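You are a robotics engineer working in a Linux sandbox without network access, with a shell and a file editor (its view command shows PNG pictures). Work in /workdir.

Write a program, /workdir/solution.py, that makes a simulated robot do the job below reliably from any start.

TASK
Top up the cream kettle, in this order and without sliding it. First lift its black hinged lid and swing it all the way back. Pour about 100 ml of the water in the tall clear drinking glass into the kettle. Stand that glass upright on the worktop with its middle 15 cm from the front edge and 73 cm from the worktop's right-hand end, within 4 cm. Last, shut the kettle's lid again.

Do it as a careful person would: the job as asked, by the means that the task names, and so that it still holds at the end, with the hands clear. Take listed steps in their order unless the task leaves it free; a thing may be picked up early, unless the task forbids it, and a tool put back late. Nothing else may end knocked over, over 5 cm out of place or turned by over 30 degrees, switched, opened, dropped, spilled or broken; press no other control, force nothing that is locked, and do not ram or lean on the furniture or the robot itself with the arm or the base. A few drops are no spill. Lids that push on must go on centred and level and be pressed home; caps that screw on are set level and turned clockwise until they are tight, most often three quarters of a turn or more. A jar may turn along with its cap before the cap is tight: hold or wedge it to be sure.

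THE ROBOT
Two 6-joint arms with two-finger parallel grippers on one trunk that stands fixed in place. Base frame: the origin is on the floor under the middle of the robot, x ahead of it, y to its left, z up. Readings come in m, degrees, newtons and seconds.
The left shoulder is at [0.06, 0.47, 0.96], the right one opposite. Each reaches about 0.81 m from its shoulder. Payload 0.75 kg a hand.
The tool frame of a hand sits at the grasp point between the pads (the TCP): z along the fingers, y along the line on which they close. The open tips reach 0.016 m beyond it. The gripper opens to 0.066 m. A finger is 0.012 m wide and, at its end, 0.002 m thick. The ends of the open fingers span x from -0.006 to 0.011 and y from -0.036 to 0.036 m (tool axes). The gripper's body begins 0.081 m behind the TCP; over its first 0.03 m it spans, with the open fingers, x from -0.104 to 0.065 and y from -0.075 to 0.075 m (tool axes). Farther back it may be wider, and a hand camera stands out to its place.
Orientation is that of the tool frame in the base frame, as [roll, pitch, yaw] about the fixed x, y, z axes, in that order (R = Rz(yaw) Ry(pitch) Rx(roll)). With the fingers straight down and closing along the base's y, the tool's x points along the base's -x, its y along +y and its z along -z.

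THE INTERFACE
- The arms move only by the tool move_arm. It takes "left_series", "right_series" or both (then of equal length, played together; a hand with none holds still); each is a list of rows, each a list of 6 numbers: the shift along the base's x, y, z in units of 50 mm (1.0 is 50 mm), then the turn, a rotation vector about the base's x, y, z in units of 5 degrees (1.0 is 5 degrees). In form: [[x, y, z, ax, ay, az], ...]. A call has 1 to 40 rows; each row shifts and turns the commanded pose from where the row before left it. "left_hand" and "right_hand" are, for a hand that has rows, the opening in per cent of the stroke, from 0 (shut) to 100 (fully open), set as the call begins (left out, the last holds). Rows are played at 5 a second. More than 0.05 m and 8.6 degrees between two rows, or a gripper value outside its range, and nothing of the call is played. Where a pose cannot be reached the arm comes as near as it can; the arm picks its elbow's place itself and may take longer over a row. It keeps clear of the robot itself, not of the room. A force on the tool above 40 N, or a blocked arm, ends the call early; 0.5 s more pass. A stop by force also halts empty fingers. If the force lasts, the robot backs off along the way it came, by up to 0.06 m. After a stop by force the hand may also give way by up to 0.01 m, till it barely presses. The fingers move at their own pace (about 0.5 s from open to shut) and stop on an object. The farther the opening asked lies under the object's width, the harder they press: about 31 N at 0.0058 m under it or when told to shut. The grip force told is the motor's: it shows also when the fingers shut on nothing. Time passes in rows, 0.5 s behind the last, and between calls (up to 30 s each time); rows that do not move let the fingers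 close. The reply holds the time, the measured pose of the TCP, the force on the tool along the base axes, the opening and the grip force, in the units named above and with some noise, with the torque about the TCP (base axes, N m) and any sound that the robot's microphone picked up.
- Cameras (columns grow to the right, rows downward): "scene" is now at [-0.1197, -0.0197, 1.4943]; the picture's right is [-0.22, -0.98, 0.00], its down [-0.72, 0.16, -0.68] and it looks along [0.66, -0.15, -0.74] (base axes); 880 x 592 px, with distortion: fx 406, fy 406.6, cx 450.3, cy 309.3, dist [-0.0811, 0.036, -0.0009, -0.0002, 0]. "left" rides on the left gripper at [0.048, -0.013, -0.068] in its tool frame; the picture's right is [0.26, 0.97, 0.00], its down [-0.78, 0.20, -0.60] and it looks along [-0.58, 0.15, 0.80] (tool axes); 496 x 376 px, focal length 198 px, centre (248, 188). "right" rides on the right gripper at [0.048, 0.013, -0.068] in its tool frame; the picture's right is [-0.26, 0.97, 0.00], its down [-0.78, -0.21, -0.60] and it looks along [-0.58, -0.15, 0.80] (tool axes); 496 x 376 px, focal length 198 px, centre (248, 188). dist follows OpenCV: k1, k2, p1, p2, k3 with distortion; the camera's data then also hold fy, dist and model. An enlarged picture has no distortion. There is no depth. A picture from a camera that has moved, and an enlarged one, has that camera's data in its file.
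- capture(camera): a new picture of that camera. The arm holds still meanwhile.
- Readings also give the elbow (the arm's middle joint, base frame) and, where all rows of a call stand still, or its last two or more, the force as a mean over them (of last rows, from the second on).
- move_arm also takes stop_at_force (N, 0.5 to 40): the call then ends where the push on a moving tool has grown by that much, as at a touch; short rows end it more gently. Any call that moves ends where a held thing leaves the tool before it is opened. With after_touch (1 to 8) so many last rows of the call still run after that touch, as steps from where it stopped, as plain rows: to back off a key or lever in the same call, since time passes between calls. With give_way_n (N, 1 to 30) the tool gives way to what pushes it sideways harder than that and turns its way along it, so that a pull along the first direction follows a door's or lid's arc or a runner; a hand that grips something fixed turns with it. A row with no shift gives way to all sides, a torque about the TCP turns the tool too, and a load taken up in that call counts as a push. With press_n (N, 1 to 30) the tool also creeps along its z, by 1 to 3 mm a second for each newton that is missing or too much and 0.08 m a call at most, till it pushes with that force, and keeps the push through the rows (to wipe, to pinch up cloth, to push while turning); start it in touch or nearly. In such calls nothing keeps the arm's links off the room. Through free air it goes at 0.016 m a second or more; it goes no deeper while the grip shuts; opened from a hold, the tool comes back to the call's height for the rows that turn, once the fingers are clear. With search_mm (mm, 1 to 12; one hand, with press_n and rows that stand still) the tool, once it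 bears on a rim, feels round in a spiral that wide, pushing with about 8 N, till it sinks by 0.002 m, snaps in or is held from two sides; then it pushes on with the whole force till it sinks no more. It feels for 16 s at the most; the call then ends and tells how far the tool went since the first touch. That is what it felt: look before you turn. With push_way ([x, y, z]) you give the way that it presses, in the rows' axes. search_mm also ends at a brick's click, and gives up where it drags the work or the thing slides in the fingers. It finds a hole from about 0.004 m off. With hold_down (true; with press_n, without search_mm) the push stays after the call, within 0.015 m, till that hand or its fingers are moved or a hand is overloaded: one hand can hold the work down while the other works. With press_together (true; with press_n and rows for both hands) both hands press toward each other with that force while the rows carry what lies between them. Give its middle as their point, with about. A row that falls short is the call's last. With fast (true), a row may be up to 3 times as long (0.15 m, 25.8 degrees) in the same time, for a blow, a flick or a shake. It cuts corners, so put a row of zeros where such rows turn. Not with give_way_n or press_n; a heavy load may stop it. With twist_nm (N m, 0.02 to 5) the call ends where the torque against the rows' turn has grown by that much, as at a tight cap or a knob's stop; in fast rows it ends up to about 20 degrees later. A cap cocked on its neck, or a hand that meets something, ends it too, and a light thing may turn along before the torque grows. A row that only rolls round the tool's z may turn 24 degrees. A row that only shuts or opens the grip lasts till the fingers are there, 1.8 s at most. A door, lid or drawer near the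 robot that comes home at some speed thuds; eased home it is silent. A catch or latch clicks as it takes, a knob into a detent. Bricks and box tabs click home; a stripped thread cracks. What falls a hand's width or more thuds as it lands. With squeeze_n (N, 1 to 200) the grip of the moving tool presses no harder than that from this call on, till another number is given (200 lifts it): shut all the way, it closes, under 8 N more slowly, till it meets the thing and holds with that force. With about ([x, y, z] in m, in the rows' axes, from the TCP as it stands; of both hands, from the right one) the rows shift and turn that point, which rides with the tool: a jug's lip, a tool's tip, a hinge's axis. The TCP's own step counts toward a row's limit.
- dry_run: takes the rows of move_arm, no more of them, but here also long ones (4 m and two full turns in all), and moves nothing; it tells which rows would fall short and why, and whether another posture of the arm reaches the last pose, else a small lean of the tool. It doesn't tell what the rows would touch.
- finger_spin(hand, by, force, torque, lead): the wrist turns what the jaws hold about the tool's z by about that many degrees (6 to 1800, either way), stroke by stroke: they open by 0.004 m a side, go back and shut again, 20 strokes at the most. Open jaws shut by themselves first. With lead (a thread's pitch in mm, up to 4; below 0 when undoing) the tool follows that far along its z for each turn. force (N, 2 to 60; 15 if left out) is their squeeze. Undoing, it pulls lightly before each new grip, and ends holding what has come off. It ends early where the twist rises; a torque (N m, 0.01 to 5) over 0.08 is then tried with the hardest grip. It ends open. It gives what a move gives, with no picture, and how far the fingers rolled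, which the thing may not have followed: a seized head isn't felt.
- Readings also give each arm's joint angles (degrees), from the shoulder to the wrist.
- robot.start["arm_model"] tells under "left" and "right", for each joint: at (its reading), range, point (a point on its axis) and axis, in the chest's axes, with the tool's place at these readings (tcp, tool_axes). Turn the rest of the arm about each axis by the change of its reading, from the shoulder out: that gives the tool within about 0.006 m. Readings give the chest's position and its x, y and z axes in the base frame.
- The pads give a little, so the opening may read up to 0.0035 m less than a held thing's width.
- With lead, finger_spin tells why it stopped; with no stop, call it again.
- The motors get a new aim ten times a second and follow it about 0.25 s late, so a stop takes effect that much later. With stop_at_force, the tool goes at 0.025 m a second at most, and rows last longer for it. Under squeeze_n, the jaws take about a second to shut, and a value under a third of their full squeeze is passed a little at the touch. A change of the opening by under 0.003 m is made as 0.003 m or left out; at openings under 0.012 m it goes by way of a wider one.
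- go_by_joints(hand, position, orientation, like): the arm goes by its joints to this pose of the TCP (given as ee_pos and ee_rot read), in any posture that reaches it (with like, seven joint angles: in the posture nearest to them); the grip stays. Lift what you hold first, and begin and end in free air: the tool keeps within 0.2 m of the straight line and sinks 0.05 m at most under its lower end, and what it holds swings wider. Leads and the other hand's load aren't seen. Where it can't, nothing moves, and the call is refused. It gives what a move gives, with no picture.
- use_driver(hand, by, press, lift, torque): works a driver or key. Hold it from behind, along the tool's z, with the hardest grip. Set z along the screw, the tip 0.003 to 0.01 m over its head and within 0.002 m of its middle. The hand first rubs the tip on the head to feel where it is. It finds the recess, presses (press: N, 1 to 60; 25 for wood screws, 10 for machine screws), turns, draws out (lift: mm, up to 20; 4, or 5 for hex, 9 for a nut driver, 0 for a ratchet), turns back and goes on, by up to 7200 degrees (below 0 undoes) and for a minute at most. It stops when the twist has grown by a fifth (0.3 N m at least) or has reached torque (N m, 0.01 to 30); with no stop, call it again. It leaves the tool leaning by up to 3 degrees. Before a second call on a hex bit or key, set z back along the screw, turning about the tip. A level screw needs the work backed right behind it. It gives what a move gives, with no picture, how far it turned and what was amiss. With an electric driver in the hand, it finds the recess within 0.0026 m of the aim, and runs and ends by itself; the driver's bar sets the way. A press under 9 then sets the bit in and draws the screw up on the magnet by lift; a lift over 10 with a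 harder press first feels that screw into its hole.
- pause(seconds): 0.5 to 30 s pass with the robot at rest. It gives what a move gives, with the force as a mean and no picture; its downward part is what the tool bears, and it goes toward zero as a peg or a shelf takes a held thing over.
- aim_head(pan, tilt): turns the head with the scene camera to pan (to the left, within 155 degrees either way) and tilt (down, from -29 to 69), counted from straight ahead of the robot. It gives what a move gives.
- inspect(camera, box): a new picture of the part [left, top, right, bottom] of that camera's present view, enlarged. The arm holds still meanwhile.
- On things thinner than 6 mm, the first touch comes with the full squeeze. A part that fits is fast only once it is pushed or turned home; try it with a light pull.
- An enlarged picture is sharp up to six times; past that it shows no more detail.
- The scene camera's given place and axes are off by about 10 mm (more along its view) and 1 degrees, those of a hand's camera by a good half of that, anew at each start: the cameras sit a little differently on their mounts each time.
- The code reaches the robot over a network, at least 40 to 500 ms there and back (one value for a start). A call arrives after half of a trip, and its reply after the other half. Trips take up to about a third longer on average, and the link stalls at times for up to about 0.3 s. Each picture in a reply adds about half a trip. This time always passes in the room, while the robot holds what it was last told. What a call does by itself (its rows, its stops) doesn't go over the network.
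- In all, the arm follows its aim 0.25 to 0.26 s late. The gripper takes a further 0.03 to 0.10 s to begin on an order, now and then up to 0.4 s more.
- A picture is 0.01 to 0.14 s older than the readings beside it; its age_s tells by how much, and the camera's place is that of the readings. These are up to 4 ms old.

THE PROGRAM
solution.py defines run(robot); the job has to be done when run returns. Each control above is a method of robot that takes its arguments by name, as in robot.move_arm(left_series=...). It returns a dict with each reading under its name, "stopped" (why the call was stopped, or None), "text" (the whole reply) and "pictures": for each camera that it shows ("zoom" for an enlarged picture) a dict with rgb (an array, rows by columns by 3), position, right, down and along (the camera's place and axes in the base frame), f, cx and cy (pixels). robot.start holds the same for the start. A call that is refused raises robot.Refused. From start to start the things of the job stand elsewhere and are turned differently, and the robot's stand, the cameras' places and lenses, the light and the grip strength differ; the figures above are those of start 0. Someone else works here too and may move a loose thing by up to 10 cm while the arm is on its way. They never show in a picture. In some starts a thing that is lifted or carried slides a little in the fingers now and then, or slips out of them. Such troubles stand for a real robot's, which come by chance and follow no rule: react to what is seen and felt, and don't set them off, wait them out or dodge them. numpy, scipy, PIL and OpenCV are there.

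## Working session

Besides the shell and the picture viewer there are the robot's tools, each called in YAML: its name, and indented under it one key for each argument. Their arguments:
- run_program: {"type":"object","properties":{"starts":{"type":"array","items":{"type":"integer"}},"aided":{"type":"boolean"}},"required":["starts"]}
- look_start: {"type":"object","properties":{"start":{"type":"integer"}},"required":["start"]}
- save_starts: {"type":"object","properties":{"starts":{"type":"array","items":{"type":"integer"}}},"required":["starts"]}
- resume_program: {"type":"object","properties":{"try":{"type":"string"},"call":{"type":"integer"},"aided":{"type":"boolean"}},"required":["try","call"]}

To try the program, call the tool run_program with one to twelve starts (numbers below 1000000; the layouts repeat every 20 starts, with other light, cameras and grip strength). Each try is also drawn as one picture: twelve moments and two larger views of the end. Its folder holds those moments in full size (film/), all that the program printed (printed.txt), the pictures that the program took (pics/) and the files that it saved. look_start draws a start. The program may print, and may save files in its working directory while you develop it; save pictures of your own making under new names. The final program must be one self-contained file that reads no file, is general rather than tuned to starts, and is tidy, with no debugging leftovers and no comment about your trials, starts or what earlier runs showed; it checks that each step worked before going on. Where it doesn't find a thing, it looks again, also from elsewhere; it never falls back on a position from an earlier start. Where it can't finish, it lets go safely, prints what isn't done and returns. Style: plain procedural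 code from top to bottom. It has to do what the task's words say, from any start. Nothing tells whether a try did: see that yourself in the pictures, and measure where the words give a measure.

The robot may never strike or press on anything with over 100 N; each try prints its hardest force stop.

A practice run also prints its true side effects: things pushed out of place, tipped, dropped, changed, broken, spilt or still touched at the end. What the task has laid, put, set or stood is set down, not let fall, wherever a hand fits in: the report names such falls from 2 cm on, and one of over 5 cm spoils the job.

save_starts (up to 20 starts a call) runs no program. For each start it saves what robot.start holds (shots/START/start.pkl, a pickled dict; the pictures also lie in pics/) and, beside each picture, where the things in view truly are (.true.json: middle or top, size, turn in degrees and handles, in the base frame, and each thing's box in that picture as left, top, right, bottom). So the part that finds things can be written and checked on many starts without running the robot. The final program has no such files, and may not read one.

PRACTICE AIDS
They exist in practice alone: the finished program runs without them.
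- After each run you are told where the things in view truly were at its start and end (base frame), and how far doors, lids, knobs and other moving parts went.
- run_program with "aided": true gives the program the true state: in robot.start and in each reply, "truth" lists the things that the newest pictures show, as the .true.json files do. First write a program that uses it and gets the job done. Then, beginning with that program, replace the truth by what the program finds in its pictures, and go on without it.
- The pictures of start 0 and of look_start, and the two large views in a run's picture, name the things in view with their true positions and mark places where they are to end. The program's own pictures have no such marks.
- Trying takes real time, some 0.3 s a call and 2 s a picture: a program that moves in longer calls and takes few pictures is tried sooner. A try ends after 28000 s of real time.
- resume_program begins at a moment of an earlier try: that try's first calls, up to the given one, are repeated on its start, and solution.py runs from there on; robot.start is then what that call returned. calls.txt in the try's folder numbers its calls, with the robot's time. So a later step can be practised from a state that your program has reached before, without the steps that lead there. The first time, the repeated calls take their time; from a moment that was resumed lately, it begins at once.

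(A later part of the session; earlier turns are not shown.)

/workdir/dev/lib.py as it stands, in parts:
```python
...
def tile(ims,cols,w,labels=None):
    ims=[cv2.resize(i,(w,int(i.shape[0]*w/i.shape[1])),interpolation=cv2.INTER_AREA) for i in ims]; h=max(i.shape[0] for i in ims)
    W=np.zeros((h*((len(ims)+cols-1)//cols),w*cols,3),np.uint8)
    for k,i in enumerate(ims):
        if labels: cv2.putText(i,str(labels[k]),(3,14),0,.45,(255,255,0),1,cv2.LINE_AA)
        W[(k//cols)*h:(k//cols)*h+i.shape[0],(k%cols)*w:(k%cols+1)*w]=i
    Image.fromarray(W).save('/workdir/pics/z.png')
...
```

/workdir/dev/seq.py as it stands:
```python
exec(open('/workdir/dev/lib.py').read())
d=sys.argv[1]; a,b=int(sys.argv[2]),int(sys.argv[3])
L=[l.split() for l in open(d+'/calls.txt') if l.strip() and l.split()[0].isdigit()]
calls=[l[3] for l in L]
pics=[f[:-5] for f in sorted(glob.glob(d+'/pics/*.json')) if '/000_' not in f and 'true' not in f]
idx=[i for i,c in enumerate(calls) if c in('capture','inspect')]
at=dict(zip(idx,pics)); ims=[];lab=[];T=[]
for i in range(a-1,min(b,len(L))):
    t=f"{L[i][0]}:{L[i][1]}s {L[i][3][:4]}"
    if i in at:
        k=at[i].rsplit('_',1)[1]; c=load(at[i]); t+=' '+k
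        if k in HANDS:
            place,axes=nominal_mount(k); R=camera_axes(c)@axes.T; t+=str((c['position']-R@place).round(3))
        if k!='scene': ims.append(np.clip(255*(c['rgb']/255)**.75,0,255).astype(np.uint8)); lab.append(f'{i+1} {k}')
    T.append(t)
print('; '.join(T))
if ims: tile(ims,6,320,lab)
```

run_program:
  starts: [366,367,368,369,370,371,372,373,374,375,376,377]

```text
start 366: the program ran to its end; ended at 276 s after 166 calls; force stops 0; side effects: none; picture: runs/048_start366/film.png
truly, at the start (base frame, m): kettle lid middle [0.473, -0.065, 1.109], turned to -0.0 degrees (shut 0.0, open 82.0); tall glass middle [0.509, -0.27, 0.985], turned 173.0 degrees; kettle middle [0.499, -0.056, 1.008], turned 21.0 degrees; deep worktop top [0.72, 0.12, 0.91], turned -90.0 degrees
truly, at the end (base frame, m): kettle lid middle [0.475, -0.065, 1.109], turned to -0.0 degrees (shut 0.0, open 82.0); tall glass middle [0.493, 0.151, 0.985], turned -144.0 degrees; kettle middle [0.501, -0.055, 1.008], turned 22.0 degrees; deep worktop top [0.72, 0.12, 0.91], turned -90.0 degrees
truly, parts that move: kettle lid turns from 0 (shut) to 82 (open) degrees: -0 at the start, -0 to 81.9 on the way, -0 at the end; tea drawer slides from 0 (shut) to 400 (open) mm: 0 at the start, 0 to 0 on the way, 0 at the end; kettle switch turns from 0 (shut) to 14 (open) degrees: 0 at the start, 0 to 0 on the way, 0 at the end; cutlery drawer slides from 0 (shut) to 400 (open) mm: 0 at the start, 0 to 0 on the way, 0 at the end
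Done: 100 ml poured.

start 367: the program ran to its end; ended at 322 s after 190 calls; force stops 0; side effects: none; picture: runs/048_start367/film.png
truly, at the start (base frame, m): kettle lid middle [0.325, -0.091, 1.109], turned to -0.0 degrees (shut 0.0, open 82.0); tall glass middle [0.369, -0.283, 0.985], turned 127.0 degrees; kettle middle [0.325, -0.063, 1.008], turned 92.0 degrees; deep worktop top [0.62, 0.12, 0.91], turned -90.0 degrees; dirty teaspoon middle [0.55, 0.34, 0.917], turned -78.0 degrees; dirty cereal bowl middle [0.652, 0.482, 0.95], turned -90.0 degrees; dirty side plate middle [0.655, 0.485, 0.92], turned -50.0 degrees; dish towel middle [0.645, -0.372, 0.914], its own corners [[0.511, -0.21, 0.913], [0.521, -0.544, 0.913], [0.779, -0.533, 0.913], [0.767, -0.199, 0.914]], 99% lying open; cutlery drawer middle [0.443, 0.534, 0.748], slid to 0.0 (shut 0.0, open 0.4); dirty mug middle [0.665, 0.325, 0.957], turned -140.0 degrees
truly, at the end (base frame, m): kettle lid middle [0.327, -0.089, 1.109], turned to -0.0 degrees (shut 0.0, open 82.0); tall glass middle [0.393, 0.149, 0.985], turned -180.0 degrees; kettle middle [0.325, -0.061, 1.008], turned 94.0 degrees; deep worktop top [0.62, 0.12, 0.91], turned -90.0 degrees; dirty cereal bowl middle [0.652, 0.482, 0.95], turned -90.0 degrees
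truly, parts that move: kettle lid turns from 0 (shut) to 82 (open) degrees: -0 at the start, -0 to 82 on the way, -0 at the end; cutlery drawer slides from 0 (shut) to 400 (open) mm: 0 at the start, 0 to 0 on the way, 0 at the end; kettle switch turns from 0 (shut) to 14 (open) degrees: -0 at the start, -0 to -0 on the way, 0 at the end; tea drawer slides from 0 (shut) to 400 (open) mm: 0 at the start, 0 to 0 on the way, 0 at the end
Trying again: the glass has slid in the fingers.
Done: 118 ml poured.

start 368: the program ran to its end; ended at 400 s after 212 calls; force stops 0; side effects: none; picture: runs/048_start368/film.png
truly, at the start (base frame, m): kettle lid middle [0.407, -0.102, 1.109], turned to -0.0 degrees (shut 0.0, open 82.0); tall glass middle [0.474, -0.349, 0.985], turned 32.0 degrees; kettle middle [0.433, -0.093, 1.008], turned 20.0 degrees; deep worktop top [0.67, 0.07, 0.91], turned -90.0 degrees; dirty teaspoon middle [0.6, 0.29, 0.917], turned -78.0 degrees
truly, at the end (base frame, m): kettle lid middle [0.408, -0.101, 1.109], turned to -0.0 degrees (shut 0.0, open 82.0); tall glass middle [0.437, 0.115, 0.985], turned 55.0 degrees; kettle middle [0.435, -0.091, 1.008], turned 21.0 degrees; deep worktop top [0.67, 0.07, 0.91], turned -90.0 degrees
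truly, parts that move: kettle lid turns from 0 (shut) to 82 (open) degrees: -0 at the start, -0 to 82 on the way, -0 at the end; tea drawer slides from 0 (shut) to 400 (open) mm: 0 at the start, 0 to 0 on the way, 0 at the end; kettle switch turns from 0 (shut) to 14 (open) degrees: 0 at the start, 0 to 0 on the way, 0 at the end; kitchen scale tare button slides from 0 (shut) to 2 (open) mm: -0 at the start, -0 to -0 on the way, -0 at the end; cutlery drawer slides from 0 (shut) to 400 (open) mm: 0 at the start, 0 to 0 on the way, 0 at the end
Done: 110 ml poured.

start 369: the program ran to its end; ended at 302 s after 173 calls; force stops 0; side effects: none; picture: runs/048_start369/film.png
truly, at the start (base frame, m): kettle lid middle [0.352, -0.121, 1.109], turned to -0.0 degrees (shut 0.0, open 82.0); tall glass middle [0.337, -0.304, 0.985], turned 91.0 degrees; kettle middle [0.379, -0.113, 1.008], turned 19.0 degrees; deep worktop top [0.62, 0.12, 0.91], turned -90.0 degrees; dirty teaspoon middle [0.55, 0.34, 0.917], turned -78.0 degrees; dirty cereal bowl middle [0.652, 0.482, 0.95], turned -90.0 degrees; dirty side plate middle [0.655, 0.485, 0.92], turned -50.0 degrees; dish towel middle [0.645, -0.372, 0.914], its own corners [[0.511, -0.21, 0.913], [0.521, -0.544, 0.913], [0.779, -0.533, 0.913], [0.767, -0.199, 0.914]], 99% lying open; cutlery drawer middle [0.443, 0.534, 0.748], slid to 0.0 (shut 0.0, open 0.4); dirty mug middle [0.665, 0.325, 0.957], turned -140.0 degrees
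truly, at the end (base frame, m): kettle lid middle [0.354, -0.121, 1.109], turned to -0.0 degrees (shut 0.0, open 82.0); tall glass middle [0.394, 0.152, 0.985], turned 151.0 degrees; kettle middle [0.381, -0.113, 1.008], turned 19.0 degrees; deep worktop top [0.62, 0.12, 0.91], turned -90.0 degrees; right wall cupboard door middle [0.689, 0.433, 1.752], turned to 0.0 degrees (shut 0.0, open 100.0)
truly, parts that move: kettle lid turns from 0 (shut) to 82 (open) degrees: -0 at the start, -0 to 82 on the way, -0 at the end; cutlery drawer slides from 0 (shut) to 400 (open) mm: 0 at the start, 0 to 0 on the way, 0 at the end; tea drawer slides from 0 (shut) to 400 (open) mm: 0 at the start, 0 to 0 on the way, 0 at the end; kettle switch turns from 0 (shut) to 14 (open) degrees: 0 at the start, 0 to 0 on the way, 0 at the end; right wall cupboard door turns from 0 (shut) to 100 (open) degrees: 0 at the start, 0 to 0 on the way, 0 at the end
Trying again: the glass has slid in the fingers.
Done: 100 ml poured.

start 370: the program ran to its end; ended at 322 s after 166 calls; force stops 0; side effects: none; picture: runs/048_start370/film.png
truly, at the start (base frame, m): kettle lid middle [0.39, -0.022, 1.109], turned to -0.0 degrees (shut 0.0, open 82.0); tall glass middle [0.356, -0.307, 0.985], turned -4.0 degrees; kettle middle [0.372, -0.001, 1.008], turned 133.0 degrees; deep worktop top [0.62, 0.17, 0.91], turned -90.0 degrees; dirty teaspoon middle [0.55, 0.39, 0.917], turned -78.0 degrees; dirty cereal bowl middle [0.652, 0.532, 0.95], turned -90.0 degrees; dirty side plate middle [0.655, 0.535, 0.92], turned -50.0 degrees; dirty mug middle [0.665, 0.375, 0.957], turned -140.0 degrees; dish towel middle [0.645, -0.322, 0.914], its own corners [[0.511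, -0.16, 0.913], [0.521, -0.494, 0.913], [0.779, -0.483, 0.913], [0.767, -0.149, 0.914]], 99% lying open; cutlery drawer middle [0.443, 0.584, 0.748], slid to 0.0 (shut 0.0, open 0.4)
truly, at the end (base frame, m): kettle lid middle [0.391, -0.021, 1.109], turned to -0.0 degrees (shut 0.0, open 82.0); tall glass middle [0.389, 0.201, 0.985], turned 52.0 degrees; kettle middle [0.373, 0.0, 1.008], turned 133.0 degrees; deep worktop top [0.62, 0.17, 0.91], turned -90.0 degrees; kettle switch middle [0.427, 0.083, 0.932], turned to 0.0 degrees (shut 0.0, open 14.0); dirty teaspoon middle [0.55, 0.39, 0.917], turned -78.0 degrees
truly, parts that move: kettle lid turns from 0 (shut) to 82 (open) degrees: -0 at the start, -0 to 82 on the way, -0 at the end; cutlery drawer slides from 0 (shut) to 400 (open) mm: 0 at the start, 0 to 0 on the way, 0 at the end; kettle switch turns from 0 (shut) to 14 (open) degrees: -0 at the start, -0 to -0 on the way, 0 at the end; tea drawer slides from 0 (shut) to 400 (open) mm: 0 at the start, 0 to 0 on the way, 0 at the end
Done: 105 ml poured.

start 371: the program ran to its end; ended at 277 s after 154 calls; force stops 1, the hardest at 40 N; side effects: none; picture: runs/048_start371/film.png
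truly, at the start (base frame, m): kettle lid middle [0.429, 0.046, 1.109], turned to -0.0 degrees (shut 0.0, open 82.0); tall glass middle [0.396, -0.256, 0.985], turned 114.0 degrees; kettle middle [0.421, 0.019, 1.008], turned -104.0 degrees; deep worktop top [0.62, 0.17, 0.91], turned -90.0 degrees; dirty teaspoon middle [0.55, 0.39, 0.917], turned -78.0 degrees; dirty cereal bowl middle [0.652, 0.532, 0.95], turned -90.0 degrees; dirty side plate middle [0.655, 0.535, 0.92], turned -50.0 degrees; dirty mug middle [0.665, 0.375, 0.957], turned -140.0 degrees; dish towel middle [0.645, -0.322, 0.914], its own corners [[0.511, -0.16, 0.913], [0.521, -0.494, 0.913], [0.779, -0.483, 0.913], [0.767, -0.149, 0.914]], 99% lying open; cutlery drawer middle [0.443, 0.584, 0.748], slid to 0.0 (shut 0.0, open 0.4)
truly, at the end (base frame, m): kettle lid middle [0.429, 0.046, 1.109], turned to -0.0 degrees (shut 0.0, open 82.0); tall glass middle [0.391, 0.198, 0.985], turned 127.0 degrees; kettle middle [0.421, 0.019, 1.008], turned -106.0 degrees; deep worktop top [0.62, 0.17, 0.91], turned -90.0 degrees
truly, parts that move: kettle lid turns from 0 (shut) to 82 (open) degrees: -0 at the start, -0 to 82 on the way, -0 at the end; cutlery drawer slides from 0 (shut) to 400 (open) mm: 0 at the start, 0 to 0 on the way, 0 at the end; kettle switch turns from 0 (shut) to 14 (open) degrees: -0 at the start, -0 to -0 on the way, 0 at the end; tea drawer slides from 0 (shut) to 400 (open) mm: 0 at the start, 0 to 0 on the way, 0 at the end
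Trying again: the glass has slid in the fingers.
Trying again: the left arm was stopped: stopped in row 6 (left hand): the force on the tool passed its limit at 40 N (the readings are from after the stop); the commanded pose is now the measured one.
Done: 101 ml poured.

start 372: the program ran to its end; ended at 288 s after 167 calls; force stops 0; side effects: none; picture: runs/048_start372/film.png
truly, at the start (base frame, m): kettle lid middle [0.486, -0.086, 1.109], turned to -0.0 degrees (shut 0.0, open 82.0); tall glass middle [0.527, -0.349, 0.985], turned 56.0 degrees; kettle middle [0.492, -0.058, 1.008], turned 79.0 degrees; deep worktop top [0.72, 0.12, 0.91], turned -90.0 degrees
truly, at the end (base frame, m): kettle lid middle [0.489, -0.083, 1.109], turned to -0.0 degrees (shut 0.0, open 82.0); tall glass middle [0.489, 0.149, 0.985], turned 112.0 degrees; kettle middle [0.494, -0.056, 1.008], turned 80.0 degrees; deep worktop top [0.72, 0.12, 0.91], turned -90.0 degrees
truly, parts that move: kettle lid turns from 0 (shut) to 82 (open) degrees: -0 at the start, -0 to 82 on the way, -0 at the end; kettle switch turns from 0 (shut) to 14 (open) degrees: -0 at the start, -0 to -0 on the way, 0 at the end; tea drawer slides from 0 (shut) to 400 (open) mm: 0 at the start, 0 to 0 on the way, 0 at the end; kitchen scale tare button slides from 0 (shut) to 2 (open) mm: -0 at the start, -0 to -0 on the way, -0 at the end; cutlery drawer slides from 0 (shut) to 400 (open) mm: 0 at the start, 0 to 0 on the way, 0 at the end
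Done: 99 ml poured.

start 373: the program ran to its end; ended at 224 s after 128 calls; force stops 0; side effects: none; picture: runs/048_start373/film.png
truly, at the start (base frame, m): kettle lid middle [0.451, 0.044, 1.109], turned to -0.0 degrees (shut 0.0, open 82.0); tall glass middle [0.413, -0.167, 0.985], turned 175.0 degrees; kettle middle [0.425, 0.033, 1.008], turned -156.0 degrees; deep worktop top [0.62, 0.17, 0.91], turned -90.0 degrees; dirty teaspoon middle [0.55, 0.39, 0.917], turned -78.0 degrees; dirty cereal bowl middle [0.652, 0.532, 0.95], turned -90.0 degrees; kettle switch middle [0.364, 0.112, 0.932], turned to -0.0 degrees (shut 0.0, open 14.0); dirty side plate middle [0.655, 0.535, 0.92], turned -50.0 degrees; dirty mug middle [0.665, 0.375, 0.957], turned -140.0 degrees; cutlery drawer middle [0.443, 0.584, 0.748], slid to 0.0 (shut 0.0, open 0.4); dish towel middle [0.645, -0.322, 0.914], its own corners [[0.511, -0.16, 0.913], [0.521, -0.494, 0.913], [0.779, -0.483, 0.913], [0.767, -0.149, 0.914]], 99% lying open
truly, at the end (base frame, m): kettle lid middle [0.449, 0.044, 1.109], turned to -0.0 degrees (shut 0.0, open 82.0); tall glass middle [0.389, 0.197, 0.985], turned -130.0 degrees; kettle middle [0.423, 0.034, 1.008], turned -157.0 degrees; deep worktop top [0.62, 0.17, 0.91], turned -90.0 degrees; dirty cereal bowl middle [0.652, 0.532, 0.95], turned -90.0 degrees; dirty teaspoon middle [0.55, 0.39, 0.917], turned -78.0 degrees; dirty side plate middle [0.655, 0.535, 0.92], turned -50.0 degrees
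truly, parts that move: kettle lid turns from 0 (shut) to 82 (open) degrees: -0 at the start, -0 to 82 on the way, -0 at the end; kettle switch turns from 0 (shut) to 14 (open) degrees: -0 at the start, -0 to -0 on the way, 0 at the end; cutlery drawer slides from 0 (shut) to 400 (open) mm: 0 at the start, 0 to 0 on the way, 0 at the end; tea drawer slides from 0 (shut) to 400 (open) mm: 0 at the start, 0 to 0 on the way, 0 at the end
Done: 106 ml poured.

start 374: the program ran to its end; ended at 303 s after 134 calls; force stops 0; side effects: none; picture: runs/048_start374/film.png
truly, at the start (base frame, m): kettle lid middle [0.47, -0.05, 1.109], turned to -0.0 degrees (shut 0.0, open 82.0); tall glass middle [0.437, -0.324, 0.985], turned 154.0 degrees; kettle middle [0.468, -0.022, 1.008], turned 96.0 degrees; deep worktop top [0.67, 0.17, 0.91], turned -90.0 degrees; dirty teaspoon middle [0.6, 0.39, 0.917], turned -78.0 degrees
truly, at the end (base frame, m): kettle lid middle [0.473, -0.048, 1.109], turned to -0.0 degrees (shut 0.0, open 82.0); tall glass middle [0.448, 0.206, 0.985], turned -114.0 degrees; kettle middle [0.469, -0.021, 1.008], turned 99.0 degrees; deep worktop top [0.67, 0.17, 0.91], turned -90.0 degrees
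truly, parts that move: kettle lid turns from 0 (shut) to 82 (open) degrees: -0 at the start, -0 to 81.9 on the way, -0 at the end; tea drawer slides from 0 (shut) to 400 (open) mm: 0 at the start, 0 to 0 on the way, 0 at the end; kettle switch turns from 0 (shut) to 14 (open) degrees: -0 at the start, -0 to -0 on the way, 0 at the end; kitchen scale tare button slides from 0 (shut) to 2 (open) mm: -0 at the start, -0 to -0 on the way, -0 at the end
Done: 102 ml poured.

start 375: the program ran to its end; ended at 232 s after 131 calls; force stops 0; side effects: none; picture: runs/048_start375/film.png
truly, at the start (base frame, m): kettle lid middle [0.529, -0.014, 1.109], turned to -0.0 degrees (shut 0.0, open 82.0); tall glass middle [0.431, -0.24, 0.985], turned -126.0 degrees; kettle middle [0.522, 0.013, 1.008], turned 104.0 degrees; deep worktop top [0.72, 0.17, 0.91], turned -90.0 degrees; dirty teaspoon middle [0.65, 0.39, 0.917], turned -78.0 degrees
truly, at the end (base frame, m): kettle lid middle [0.532, -0.012, 1.109], turned to -0.0 degrees (shut 0.0, open 82.0); tall glass middle [0.493, 0.2, 0.985], turned -42.0 degrees; kettle middle [0.524, 0.015, 1.008], turned 107.0 degrees; deep worktop top [0.72, 0.17, 0.91], turned -90.0 degrees
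truly, parts that move: kettle lid turns from 0 (shut) to 82 (open) degrees: -0 at the start, -0 to 82 on the way, -0 at the end; kettle switch turns from 0 (shut) to 14 (open) degrees: -0 at the start, -0 to -0 on the way, 0 at the end; tea drawer slides from 0 (shut) to 400 (open) mm: 0 at the start, 0 to 0 on the way, 0 at the end
Done: 110 ml poured.

start 376: the program ran to its end; ended at 270 s after 136 calls; force stops 0; side effects: none; picture: runs/048_start376/film.png
truly, at the start (base frame, m): kettle lid middle [0.538, -0.007, 1.109], turned to -0.0 degrees (shut 0.0, open 82.0); tall glass middle [0.507, -0.236, 0.985], turned -1.0 degrees; kettle middle [0.515, -0.023, 1.008], turned -142.0 degrees; deep worktop top [0.72, 0.12, 0.91], turned -90.0 degrees
truly, at the end (base frame, m): kettle lid middle [0.536, -0.008, 1.109], turned to -0.0 degrees (shut 0.0, open 82.0); tall glass middle [0.492, 0.149, 0.985], turned 59.0 degrees; kettle middle [0.514, -0.025, 1.008], turned -142.0 degrees; deep worktop top [0.72, 0.12, 0.91], turned -90.0 degrees
truly, parts that move: kettle lid turns from 0 (shut) to 82 (open) degrees: -0 at the start, -0 to 82 on the way, -0 at the end; kettle switch turns from 0 (shut) to 14 (open) degrees: -0 at the start, -0 to -0 on the way, 0 at the end; tea drawer slides from 0 (shut) to 400 (open) mm: 0 at the start, 0 to 0 on the way, 0 at the end; cutlery drawer slides from 0 (shut) to 400 (open) mm: 0 at the start, 0 to 0 on the way, 0 at the end
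Done: 97 ml poured.

start 377: the program ran to its end; ended at 251 s after 129 calls; force stops 0; side effects: none; picture: runs/048_start377/film.png
truly, at the start (base frame, m): kettle lid middle [0.551, -0.072, 1.109], turned to -0.0 degrees (shut 0.0, open 82.0); tall glass middle [0.479, -0.24, 0.985], turned -89.0 degrees; kettle middle [0.532, -0.052, 1.008], turned 135.0 degrees; deep worktop top [0.72, 0.12, 0.91], turned -90.0 degrees
truly, at the end (base frame, m): kettle lid middle [0.551, -0.072, 1.109], turned to -0.0 degrees (shut 0.0, open 82.0); tall glass middle [0.492, 0.15, 0.985], turned 0.0 degrees; kettle middle [0.532, -0.052, 1.008], turned 136.0 degrees; deep worktop top [0.72, 0.12, 0.91], turned -90.0 degrees
truly, parts that move: kettle lid turns from 0 (shut) to 82 (open) degrees: -0 at the start, -0 to 82 on the way, -0 at the end; kettle switch turns from 0 (shut) to 14 (open) degrees: -0 at the start, -0 to -0 on the way, 0 at the end; tea drawer slides from 0 (shut) to 400 (open) mm: 0 at the start, 0 to 0 on the way, 0 at the end; kitchen scale tare button slides from 0 (shut) to 2 (open) mm: -0 at the start, -0 to -0 on the way, -0 at the end
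Done: 102 ml poured.
```

```bash
cd /workdir; python3 dev/seq.py runs/048_start367 55 135 | tr ';' '\n' | grep -v " move" | tr '\n' ';'; cp pics/z.png pics/z367.png; echo; echo; python3 dev/seq.py runs/048_start371 60 140
```

```text
55:97.9s capt right[ 0.362 -0.282  0.995]; 56:98.4s insp zoom; 59:103.1s capt right[ 0.395 -0.238  1.064]; 61:106.2s capt right[ 0.425 -0.187  1.186]; 62:106.8s insp zoom; 63:107.0s insp zoom; 65:111.7s capt right[ 0.391 -0.146  1.164]; 67:121.3s paus; 69:126.4s capt right[ 0.422 -0.19   1.196]; 71:129.8s capt right[ 0.394 -0.241  1.071]; 73:132.3s capt right[ 0.374 -0.286  1.032]; 74:132.8s insp zoom; 76:134.5s insp zoom; 82:147.1s capt scene; 83:147.3s insp zoom; 84:148.6s capt scene; 85:149.1s insp zoom; 87:154.4s go_b; 89:159.1s capt right[ 0.285 -0.287  1.081]; 92:164.5s capt right[ 0.324 -0.28   1.01 ]; 93:164.8s capt right[ 0.324 -0.28   1.01 ]; 97:170.1s capt right[ 0.366 -0.287  1.004]; 98:170.5s insp zoom; 101:176.6s capt right[ 0.265 -0.23   1.045]; 103:179.0s capt right[ 0.207 -0.181  1.051]; 105:183.7s capt right[0.196 0.027 1.045]; 107:185.6s capt right[0.212 0.047 1.04 ]; 109:188.7s capt right[0.287 0.137 1.034]; 110:189.2s insp zoom; 112:190.6s insp zoom; 118:207.3s capt scene; 119:207.6s insp zoom; 120:208.9s capt scene; 121:209.4s insp zoom; 123:216.0s go_b; 125:219.2s capt left[0.303 0.21  1.078]; 127:224.0s capt left[0.289 0.168 0.988]; 129:225.6s capt left[0.282 0.171 0.986]; 132:229.6s capt left[0.28  0.127 0.986]; 133:230.0s insp zoom;

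60:102.7s capt right[ 0.34  -0.151  1.044]; 61:105.3s move; 62:105.4s capt right[ 0.352 -0.153  1.068]; 63:105.8s insp zoom; 64:107.1s move; 65:107.2s insp zoom; 66:109.3s move; 67:111.4s move; 68:113.0s move; 69:115.6s move; 70:121.2s move; 71:121.3s capt scene; 72:121.5s insp zoom; 73:122.8s capt scene; 74:123.3s insp zoom; 75:127.5s move; 76:131.1s go_b; 77:137.9s move; 78:138.0s capt left[ 0.287 -0.111  1.084]; 79:142.4s move; 80:142.5s capt left[ 0.315 -0.136  1.003]; 81:142.8s capt left[ 0.315 -0.136  1.003]; 82:145.5s move; 83:147.1s move; 84:147.2s capt left[ 0.348 -0.166  1.001]; 85:147.6s insp zoom; 86:149.7s move; 87:152.9s move; 88:152.9s capt left[ 0.319 -0.143  1.003]; 89:154.9s move; 90:155.0s capt left[ 0.315 -0.15   1.017]; 91:155.4s insp zoom; 92:156.9s move; 93:157.0s insp zoom; 94:159.5s move; 95:162.1s move; 96:164.7s move; 97:167.1s move; 98:169.7s move; 99:176.6s move; 100:176.7s capt scene; 101:176.9s insp zoom; 102:178.1s capt scene; 103:178.6s insp zoom; 104:182.8s move; 105:189.5s move; 106:189.6s capt left[ 0.256 -0.077  1.089]; 107:194.0s move; 108:194.1s capt left[ 0.277 -0.109  1.005]; 109:194.4s capt left[ 0.277 -0.109  1.006]; 110:196.6s move; 111:197.8s move; 112:199.2s move; 113:199.3s capt left[ 0.311 -0.142  1.002]; 114:199.7s insp zoom; 115:201.8s move; 116:205.7s move; 117:205.8s capt left[ 0.29  -0.05   1.074]; 118:207.3s move; 119:207.4s capt left[ 0.288 -0.041  1.072]; 120:212.8s move; 121:212.9s capt left[0.42  0.152 1.265]; 122:213.4s insp zoom; 123:213.6s insp zoom; 124:218.2s move; 125:218.3s capt left[0.445 0.131 1.176]; 126:224.2s move; 127:226.8s paus; 128:231.8s move; 129:231.9s capt left[0.413 0.154 1.249]; 130:236.2s move; 131:236.3s capt left[0.38  0.202 1.08 ]; 132:238.4s move; 133:238.5s capt left[0.389 0.198 1.032];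 134:239.0s insp zoom; 135:240.5s move; 136:240.6s insp zoom; 137:242.7s move; 138:243.9s move; 139:245.5s move; 140:248.1s move
```

View /workdir/pics/z.png

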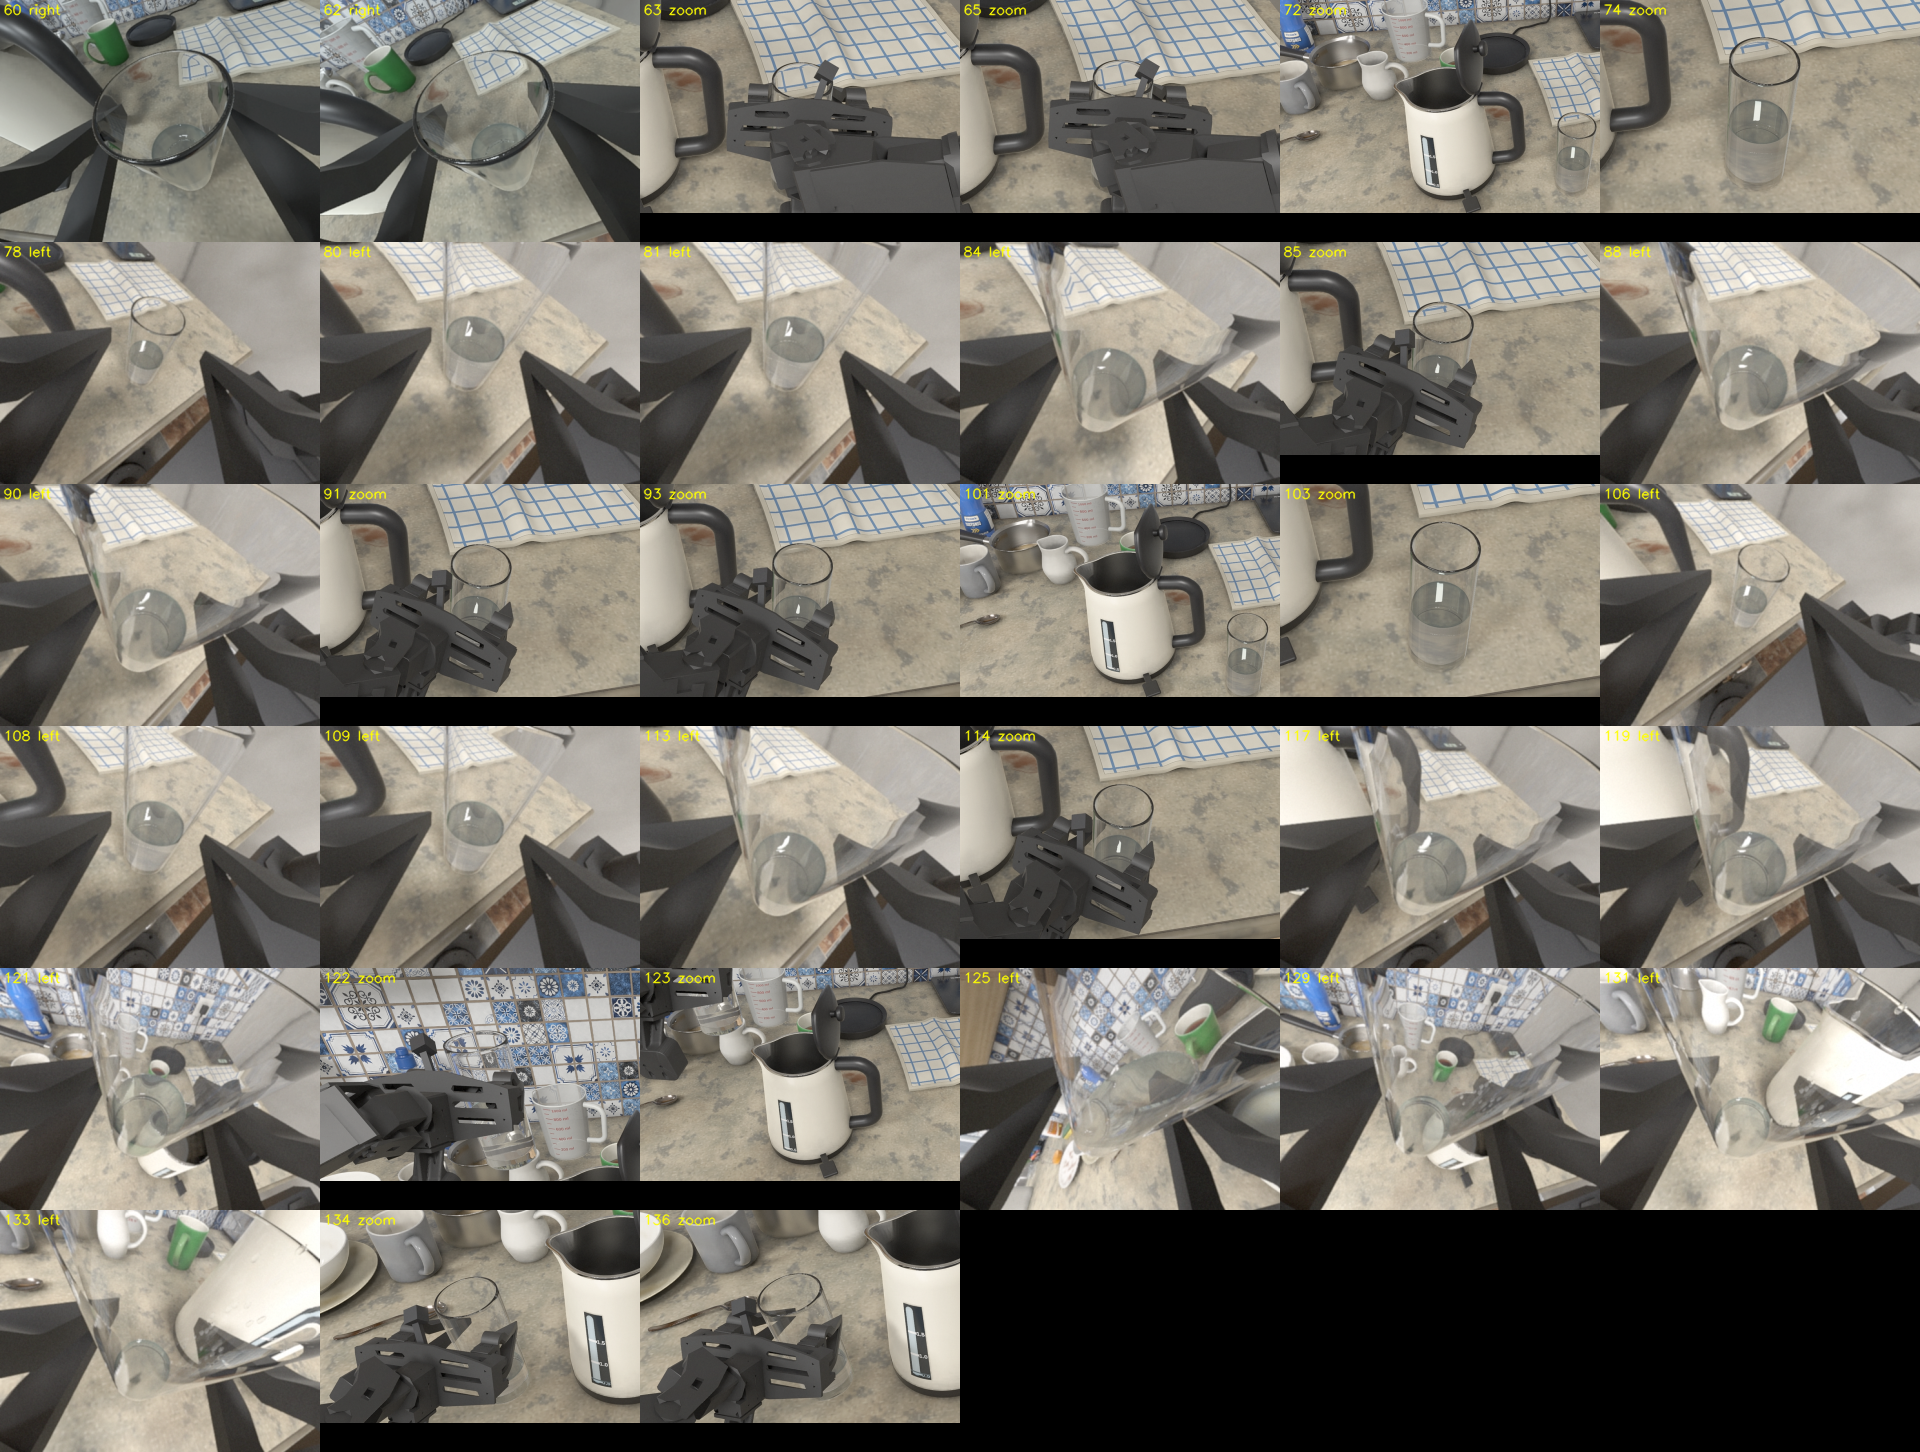

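```bash
cd /workdir && cmp solution.py final_f.py && echo same && wc -l solution.py && python3 -m py_compile solution.py && echo compiled && grep -nE "open\(|pickle|truth|imwrite|\.save\(|np\.load|import " solution.py; echo ---; grep -niE "#.*(start [0-9]|trial|earlier run|run [0-9]|debug|todo|tuned)" solution.py; echo ---; ls runs | tail -5; ls runs/$(ls runs | tail -1) | head -20; cat dev/w170.py
```

```text
same
1611 solution.py
compiled
12:import cv2
13:import numpy as np
14:from scipy.optimize import least_squares
15:from scipy.spatial.transform import Rotation
---
---
048_start373
048_start374
048_start375
048_start376
048_start377
calls.txt
film
film.png
pics
printed.txt
solution.py
exec(open('/workdir/dev/lib.py').read())
ims=[];lab=[]
for s in range(342,354):
    f=sorted(glob.glob(f'runs/046_start{s}/film/*.png'))[-1]
    im=np.array(Image.open(f).convert('RGB'))
    ims.append(im);lab.append(s)
tile(ims,4,480,lab)
```

```bash
cd /workdir && sed -n 1,80p solution.py && echo ...... && tail -150 solution.py
```

```text
"""Tops up the kettle from the tall glass, stands the glass at its place and shuts the lid.

The program looks round, does the one step that is due, and looks round again, so each step is
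checked before the next begins and is done anew if it did not work. Things are found by fitting
their outlines to the head camera's pictures; the hand cameras then make good the arms' errors.
The amount of water is set by the glass's tilt and measured by its level once it stands again.
Where one grip cannot bring the glass all the way, it is stood down and taken with another.

Lengths are in metres and angles in degrees. A pose is a place p and a matrix of axes R.
"room" holds what is known about the things, "bot" the robot and what is known about it.
"""
import cv2
import numpy as np
from scipy.optimize import least_squares
from scipy.spatial.transform import Rotation

X, Y, Z = np.eye(3)
HANDS = ("left", "right")
OTHER = {"left": "right", "right": "left"}

# The job
POUR_ML = 100.0
ENOUGH_ML = 85.0
GOAL_FROM_EDGE = 0.15
GOAL_FROM_END = 0.73
WORKTOP_Z = 0.91
PATIENCE = 7  # steps that may break off before the job is given up

# The kettle, in its own frame: origin under its axis, x toward the handle
RIM_Z = 0.196
MOUTH_R = 0.055
HINGE = np.array([0.0625, 0.0, 0.199])
KNOB = np.array([-0.012, 0.0, 0.2195])
LID_OPEN = 82.0

# The glass
GLASS_H = 0.15
GLASS_R = 0.0315
RIM_R = 0.031
BORE_R = 0.0287
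FLOOR_H = 0.013
GRIP_HEIGHT = 0.09
GRIP_PITCH = 20.0
LIFT = 0.03
STREAM_THROW = 0.012
POUR_LAG = 0.6  # degrees of tilt for the water to get over the lip; scant, as only a short pour can be made good

# The arms
SHOULDER = {"left": np.array([0.06, 0.47, 0.96]), "right": np.array([0.06, -0.47, 0.96])}
INWARD = {"left": -1, "right": 1}
UPPER_ARM, FOREARM, WRIST_TO_TCP, ARM_BEND = 0.3059, 0.300, 0.1998, 11.25
FOREARM_R = 0.04
JOINT_LOW = np.array([-175, -104, 2, -175, -105, -175])
JOINT_HIGH = np.array([175, 70, 178, 175, 126, 175])
JOINT_PLAY = np.array([0.14, 0.8, 0.38, 0.15, 0.2, 0.12])  # degrees by which friction holds a joint back
SHOULDER_SAG = 4.0  # degrees for each metre that the wrist is held out

# A grip on the glass: the hand, whether its wrist is bent inward (1) or outward (-1), and the
# wrist's posture. The joints' limits allow no change of grip while the glass is held.
GRIPS = [(hand, way, posture) for hand in HANDS for way in (1, -1) for posture in (0, 1)]
RELAY_COST = 6.0

DICE = np.random.default_rng(0)


class Trouble(Exception):
    """A step cannot be finished."""


# ---------------------------------------------------------------- geometry

def unit(v):
    v = np.asarray(v, float)
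    return v / (np.linalg.norm(v, axis=-1, keepdims=True) + 1e-12)


def rotation(vector):
    """Rotation matrices for rotation vectors in degrees."""
    vector = np.radians(np.asarray(vector, float))
    return Rotation.from_rotvec(vector.reshape(-1, 3)).as_matrix().reshape(vector.shape + (3,))
......
    low = (feet[:, 2] < WORKTOP_Z + 0.07) & (feet[:, 0] > room["edge"] - GLASS_R)
    legs = np.cumsum(np.linalg.norm(np.diff(p, axis=0), axis=1) * low[1:]) // 0.12 + np.cumsum(low[1:] != low[:-1])
    for leg in np.unique(legs):
        k = np.flatnonzero(legs == leg) + 1
        follow(bot, hand, *carrying(bot["hold"], feet[k], axes[k]), 0.02)
        if check_hold(bot):
            raise Trouble("the glass has slid in the fingers")
    look_at_held_glass(bot)


def set_down(bot, room):
    """Lowers the glass till the worktop stops it, where that was expected or else twice running, and lets go."""
    hand = bot["grip"][0]
    for again in range(10):
        here, R = pose(bot, hand)
        play(bot, hand, here - Z * 0.019, R, 0.003, 2.0, stop_at_force=7)
        sunk, foot = here[2] - pose(bot, hand)[0][2], glass_pose(bot)[0]
        if abs(foot[2] - WORKTOP_Z) < 0.005 or (again and sunk < 0.003):
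            room["glass"] = np.r_[foot[:2], WORKTOP_Z]
            let_go(bot, hand)
            return
    raise Trouble("the glass did not meet the worktop")


def put_glass(bot, room, foot):
    """Stands the glass on the worktop, lets go and takes the hand away. A stop on the way down does
    not break this off, since set_down feels for the worktop from wherever the hand has got to."""
    hand = bot["grip"][0]
    axes = turn(Z, azimuth_at(room, bot["grip"], foot))
    carry(bot, room, carrying(bot["hold"], foot + Z * LIFT, axes))
    play(bot, hand, *carrying(bot["hold"], foot + Z * 0.02, axes), 0.008, 4.0)
    look_at_held_glass(bot)
    play(bot, hand, *carrying(bot["hold"], foot + Z * 0.005, axes), 0.004, 2.0, stop_at_force=22)
    set_down(bot, room)
    fold(bot, room, hand)


def let_go(bot, hand):
    """Opens the hand and draws it straight back."""
    set_grip(bot, hand, 100)
    bot["grip"] = None
    here, R = pose(bot, hand)
    follow(bot, hand, here - turn(Z, bearing(R[:, 2]))[:, 0] * 0.06 + Z * 0.01, R, 0.01)


def poured(room):
    return room["full"] - volume_at(room["depth"])


def pour(bot, room):
    """Tilts the glass over the kettle till only so much can stay in it, and rights it again.
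    After a pour that fell short, it aims for somewhat more."""
    hand = bot["grip"][0]
    option = plan_pour(room, bot["grip"], bot["hold"])[1]
    if option is None:
        raise Trouble("the kettle cannot be reached with the glass")
    carry(bot, room, [part[0] for part in pour_path(room, bot["hold"], option, [0])])
    check_kettle(bot, room, hand)
    tilt = tilt_that_leaves(room["full"] - POUR_ML - (POUR_ML - poured(room)) * room["pours"] / 2) + POUR_LAG
    brim = min(tilt_that_leaves(volume_at(room["depth"])), tilt) - 6
    try:
        follow(bot, hand, *pour_path(room, bot["hold"], option, np.linspace(0, brim, 20)), 0.02, 5.0)
        if check_hold(bot):
            raise Trouble("the glass has slid in the fingers")
        follow(bot, hand, *pour_path(room, bot["hold"], option, np.linspace(brim, tilt, 8)), 0.004, 1.0)
        call(bot, "pause", seconds=2.0)
        room.update(pours=room["pours"] + 1, depth=depth_of(room["full"] - POUR_ML))
    finally:
        left = np.linspace(1, 0, 24)
        p, R = pour_path(room, bot["hold"], option, left * np.degrees(np.arccos(glass_pose(bot)[1][2, 2])))
        follow(bot, hand, (p + left[:, None] * (pose(bot, hand)[0] - p[0]))[1:], R[1:], 0.02, 5.0)
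    check_hold(bot)


def next_step(bot, room):
    """Looks round and does what is due. Returns True once nothing is left to do."""
    find_kettle(bot, room)
    find_glass(bot, room)
    room.setdefault("full", volume_at(room["depth"]))
    to_pour = poured(room) < ENOUGH_ML and room["pours"] < 3
    if to_pour and not room["lid"]:
        open_lid(bot, room)
    elif to_pour and room["lid"] < LID_OPEN - 4:
        shut_lid(bot, room)
    elif to_pour or np.linalg.norm(room["glass"] - goal_of(room)) > 0.02:
        grip, foot = plan_carry(room, to_pour)
        place = plan_carry(room, False, grip)[1] if foot is None else foot
        take_glass(bot, room, grip)
        if foot is None:
            pour(bot, room)
        put_glass(bot, room, place)
    elif room["lid"]:
        shut_lid(bot, room)
    else:
        return True


def nearest_place(bot, room):
    """Where the held glass can soonest be stood."""
    (hand, way, posture), feet = bot["grip"], np.vstack([free_places(room)[0], room["stood"]])
    access = side_access(room, hand, way, feet)[0][posture]
    return feet[(0.003 * access - np.linalg.norm((feet - glass_pose(bot)[0])[:, :2], axis=1)).argmax()]


def clear_hands(bot, room):
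    """After a step that broke off: stands a held glass down, as a last resort right where it is,
    and takes both hands out of the way."""
    if bot["grip"] and holds_glass(bot, bot["grip"][0]):
        check_hold(bot)
        foot = nearest_place(bot, room)
        if room["troubles"] > PATIENCE and np.linalg.norm((glass_pose(bot)[0] - foot)[:2]) < 0.03:
            set_down(bot, room)
        else:
            put_glass(bot, room, foot)
    for hand in HANDS:
        if not is_folded(bot, hand):
            let_go(bot, hand)
            here, R = pose(bot, hand)
            follow(bot, hand, here + Z * np.clip(WORKTOP_Z + 0.26 - here[2], 0.01, 0.16), R, 0.02)
            fold(bot, room, hand)


def left_undone(room):
    if "full" not in room:
        return "nothing was done"
    placed = room["glass"] is not None and np.linalg.norm(room["glass"] - goal_of(room)) < 0.035
    faults = ((poured(room) < ENOUGH_ML, f"only {max(poured(room), 0):.0f} ml are poured"),
              (not placed, "the glass is not at its place"), (room["lid"], "the lid is not shut"))
    return "; ".join(text for wrong, text in faults if wrong)


def run(robot):
    bot = {"robot": robot, "now": robot.start, "heard": "", "head": np.zeros(6), "grip": None,
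           "play": {hand: np.zeros(6) for hand in HANDS}}
    room = {"lid": 0.0, "glass": None, "pours": 0, "troubles": 0}
    for steps_left in range(20, -1, -1):
        try:
            if "mount" not in bot:
                survey(bot, room)
                bot["mount"] = {hand: calibrate_hand(bot, hand) for hand in HANDS}
            if "kettle" in room:
                clear_hands(bot, room)
            if not steps_left or room["troubles"] > PATIENCE or next_step(bot, room):
                break
        except Trouble as trouble:
            print(f"Trying again: {trouble}.")
            room["troubles"] += 1
            if room["troubles"] > PATIENCE + 3:
                break
    print(f"Not finished: {left_undone(room)}." if left_undone(room) else f"Done: {poured(room):.0f} ml poured.")
```

```bash
cd /workdir && cat > dev/w171.py <<'E'
exec(open('/workdir/dev/lib.py').read())
import sys
run,a,b=sys.argv[1],int(sys.argv[2]),int(sys.argv[3])
ims=[];lab=[]
for s in range(a,b):
    f=sorted(glob.glob(f'runs/{run}_start{s}/film/*.png'))[-1]
    ims.append(np.array(Image.open(f).convert('RGB')));lab.append(s)
tile(ims,4,480,lab)
E
python3 dev/w171.py 047 354 366 && cp pics/z.png pics/end047.png; python3 dev/w171.py 048 366 378 && cp pics/z.png pics/end048.png; for d in runs/047_* runs/048_*; do echo "$d $(cmp -s $d/solution.py solution.py && echo same) | $(tr '\n' ' ' < $d/printed.txt | cut -c1-260)"; done
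```

```text
runs/047_start354 same | Done: 95 ml poured. 
runs/047_start355 same | Done: 100 ml poured. 
runs/047_start356 same | Done: 110 ml poured. 
runs/047_start357 same | Trying again: the glass has slid in the fingers. Trying again: the right arm was stopped: stopped in row 8 (right hand): the held thing left the tool; the commanded pose is now the measured one. Done: 117 ml poured. 
runs/047_start358 same | Done: 103 ml poured. 
runs/047_start359 same | Done: 104 ml poured. 
runs/047_start360 same | Done: 102 ml poured. 
runs/047_start361 same | Done: 98 ml poured. 
runs/047_start362 same | Done: 97 ml poured. 
runs/047_start363 same | Done: 90 ml poured. 
runs/047_start364 same | Done: 108 ml poured. 
runs/047_start365 same | Done: 97 ml poured. 
runs/048_start366 same | Done: 100 ml poured. 
runs/048_start367 same | Trying again: the glass has slid in the fingers. Done: 118 ml poured. 
runs/048_start368 same | Done: 110 ml poured. 
runs/048_start369 same | Trying again: the glass has slid in the fingers. Done: 100 ml poured. 
runs/048_start370 same | Done: 105 ml poured. 
runs/048_start371 same | Trying again: the glass has slid in the fingers. Trying again: the left arm was stopped: stopped in row 6 (left hand): the force on the tool passed its limit at 40 N (the readings are from after the stop); the commanded pose is now the measured one. Done: 101 
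runs/048_start372 same | Done: 99 ml poured. 
runs/048_start373 same | Done: 106 ml poured. 
runs/048_start374 same | Done: 102 ml poured. 
runs/048_start375 same | Done: 110 ml poured. 
runs/048_start376 same | Done: 97 ml poured. 
runs/048_start377 same | Done: 102 ml poured. 
```

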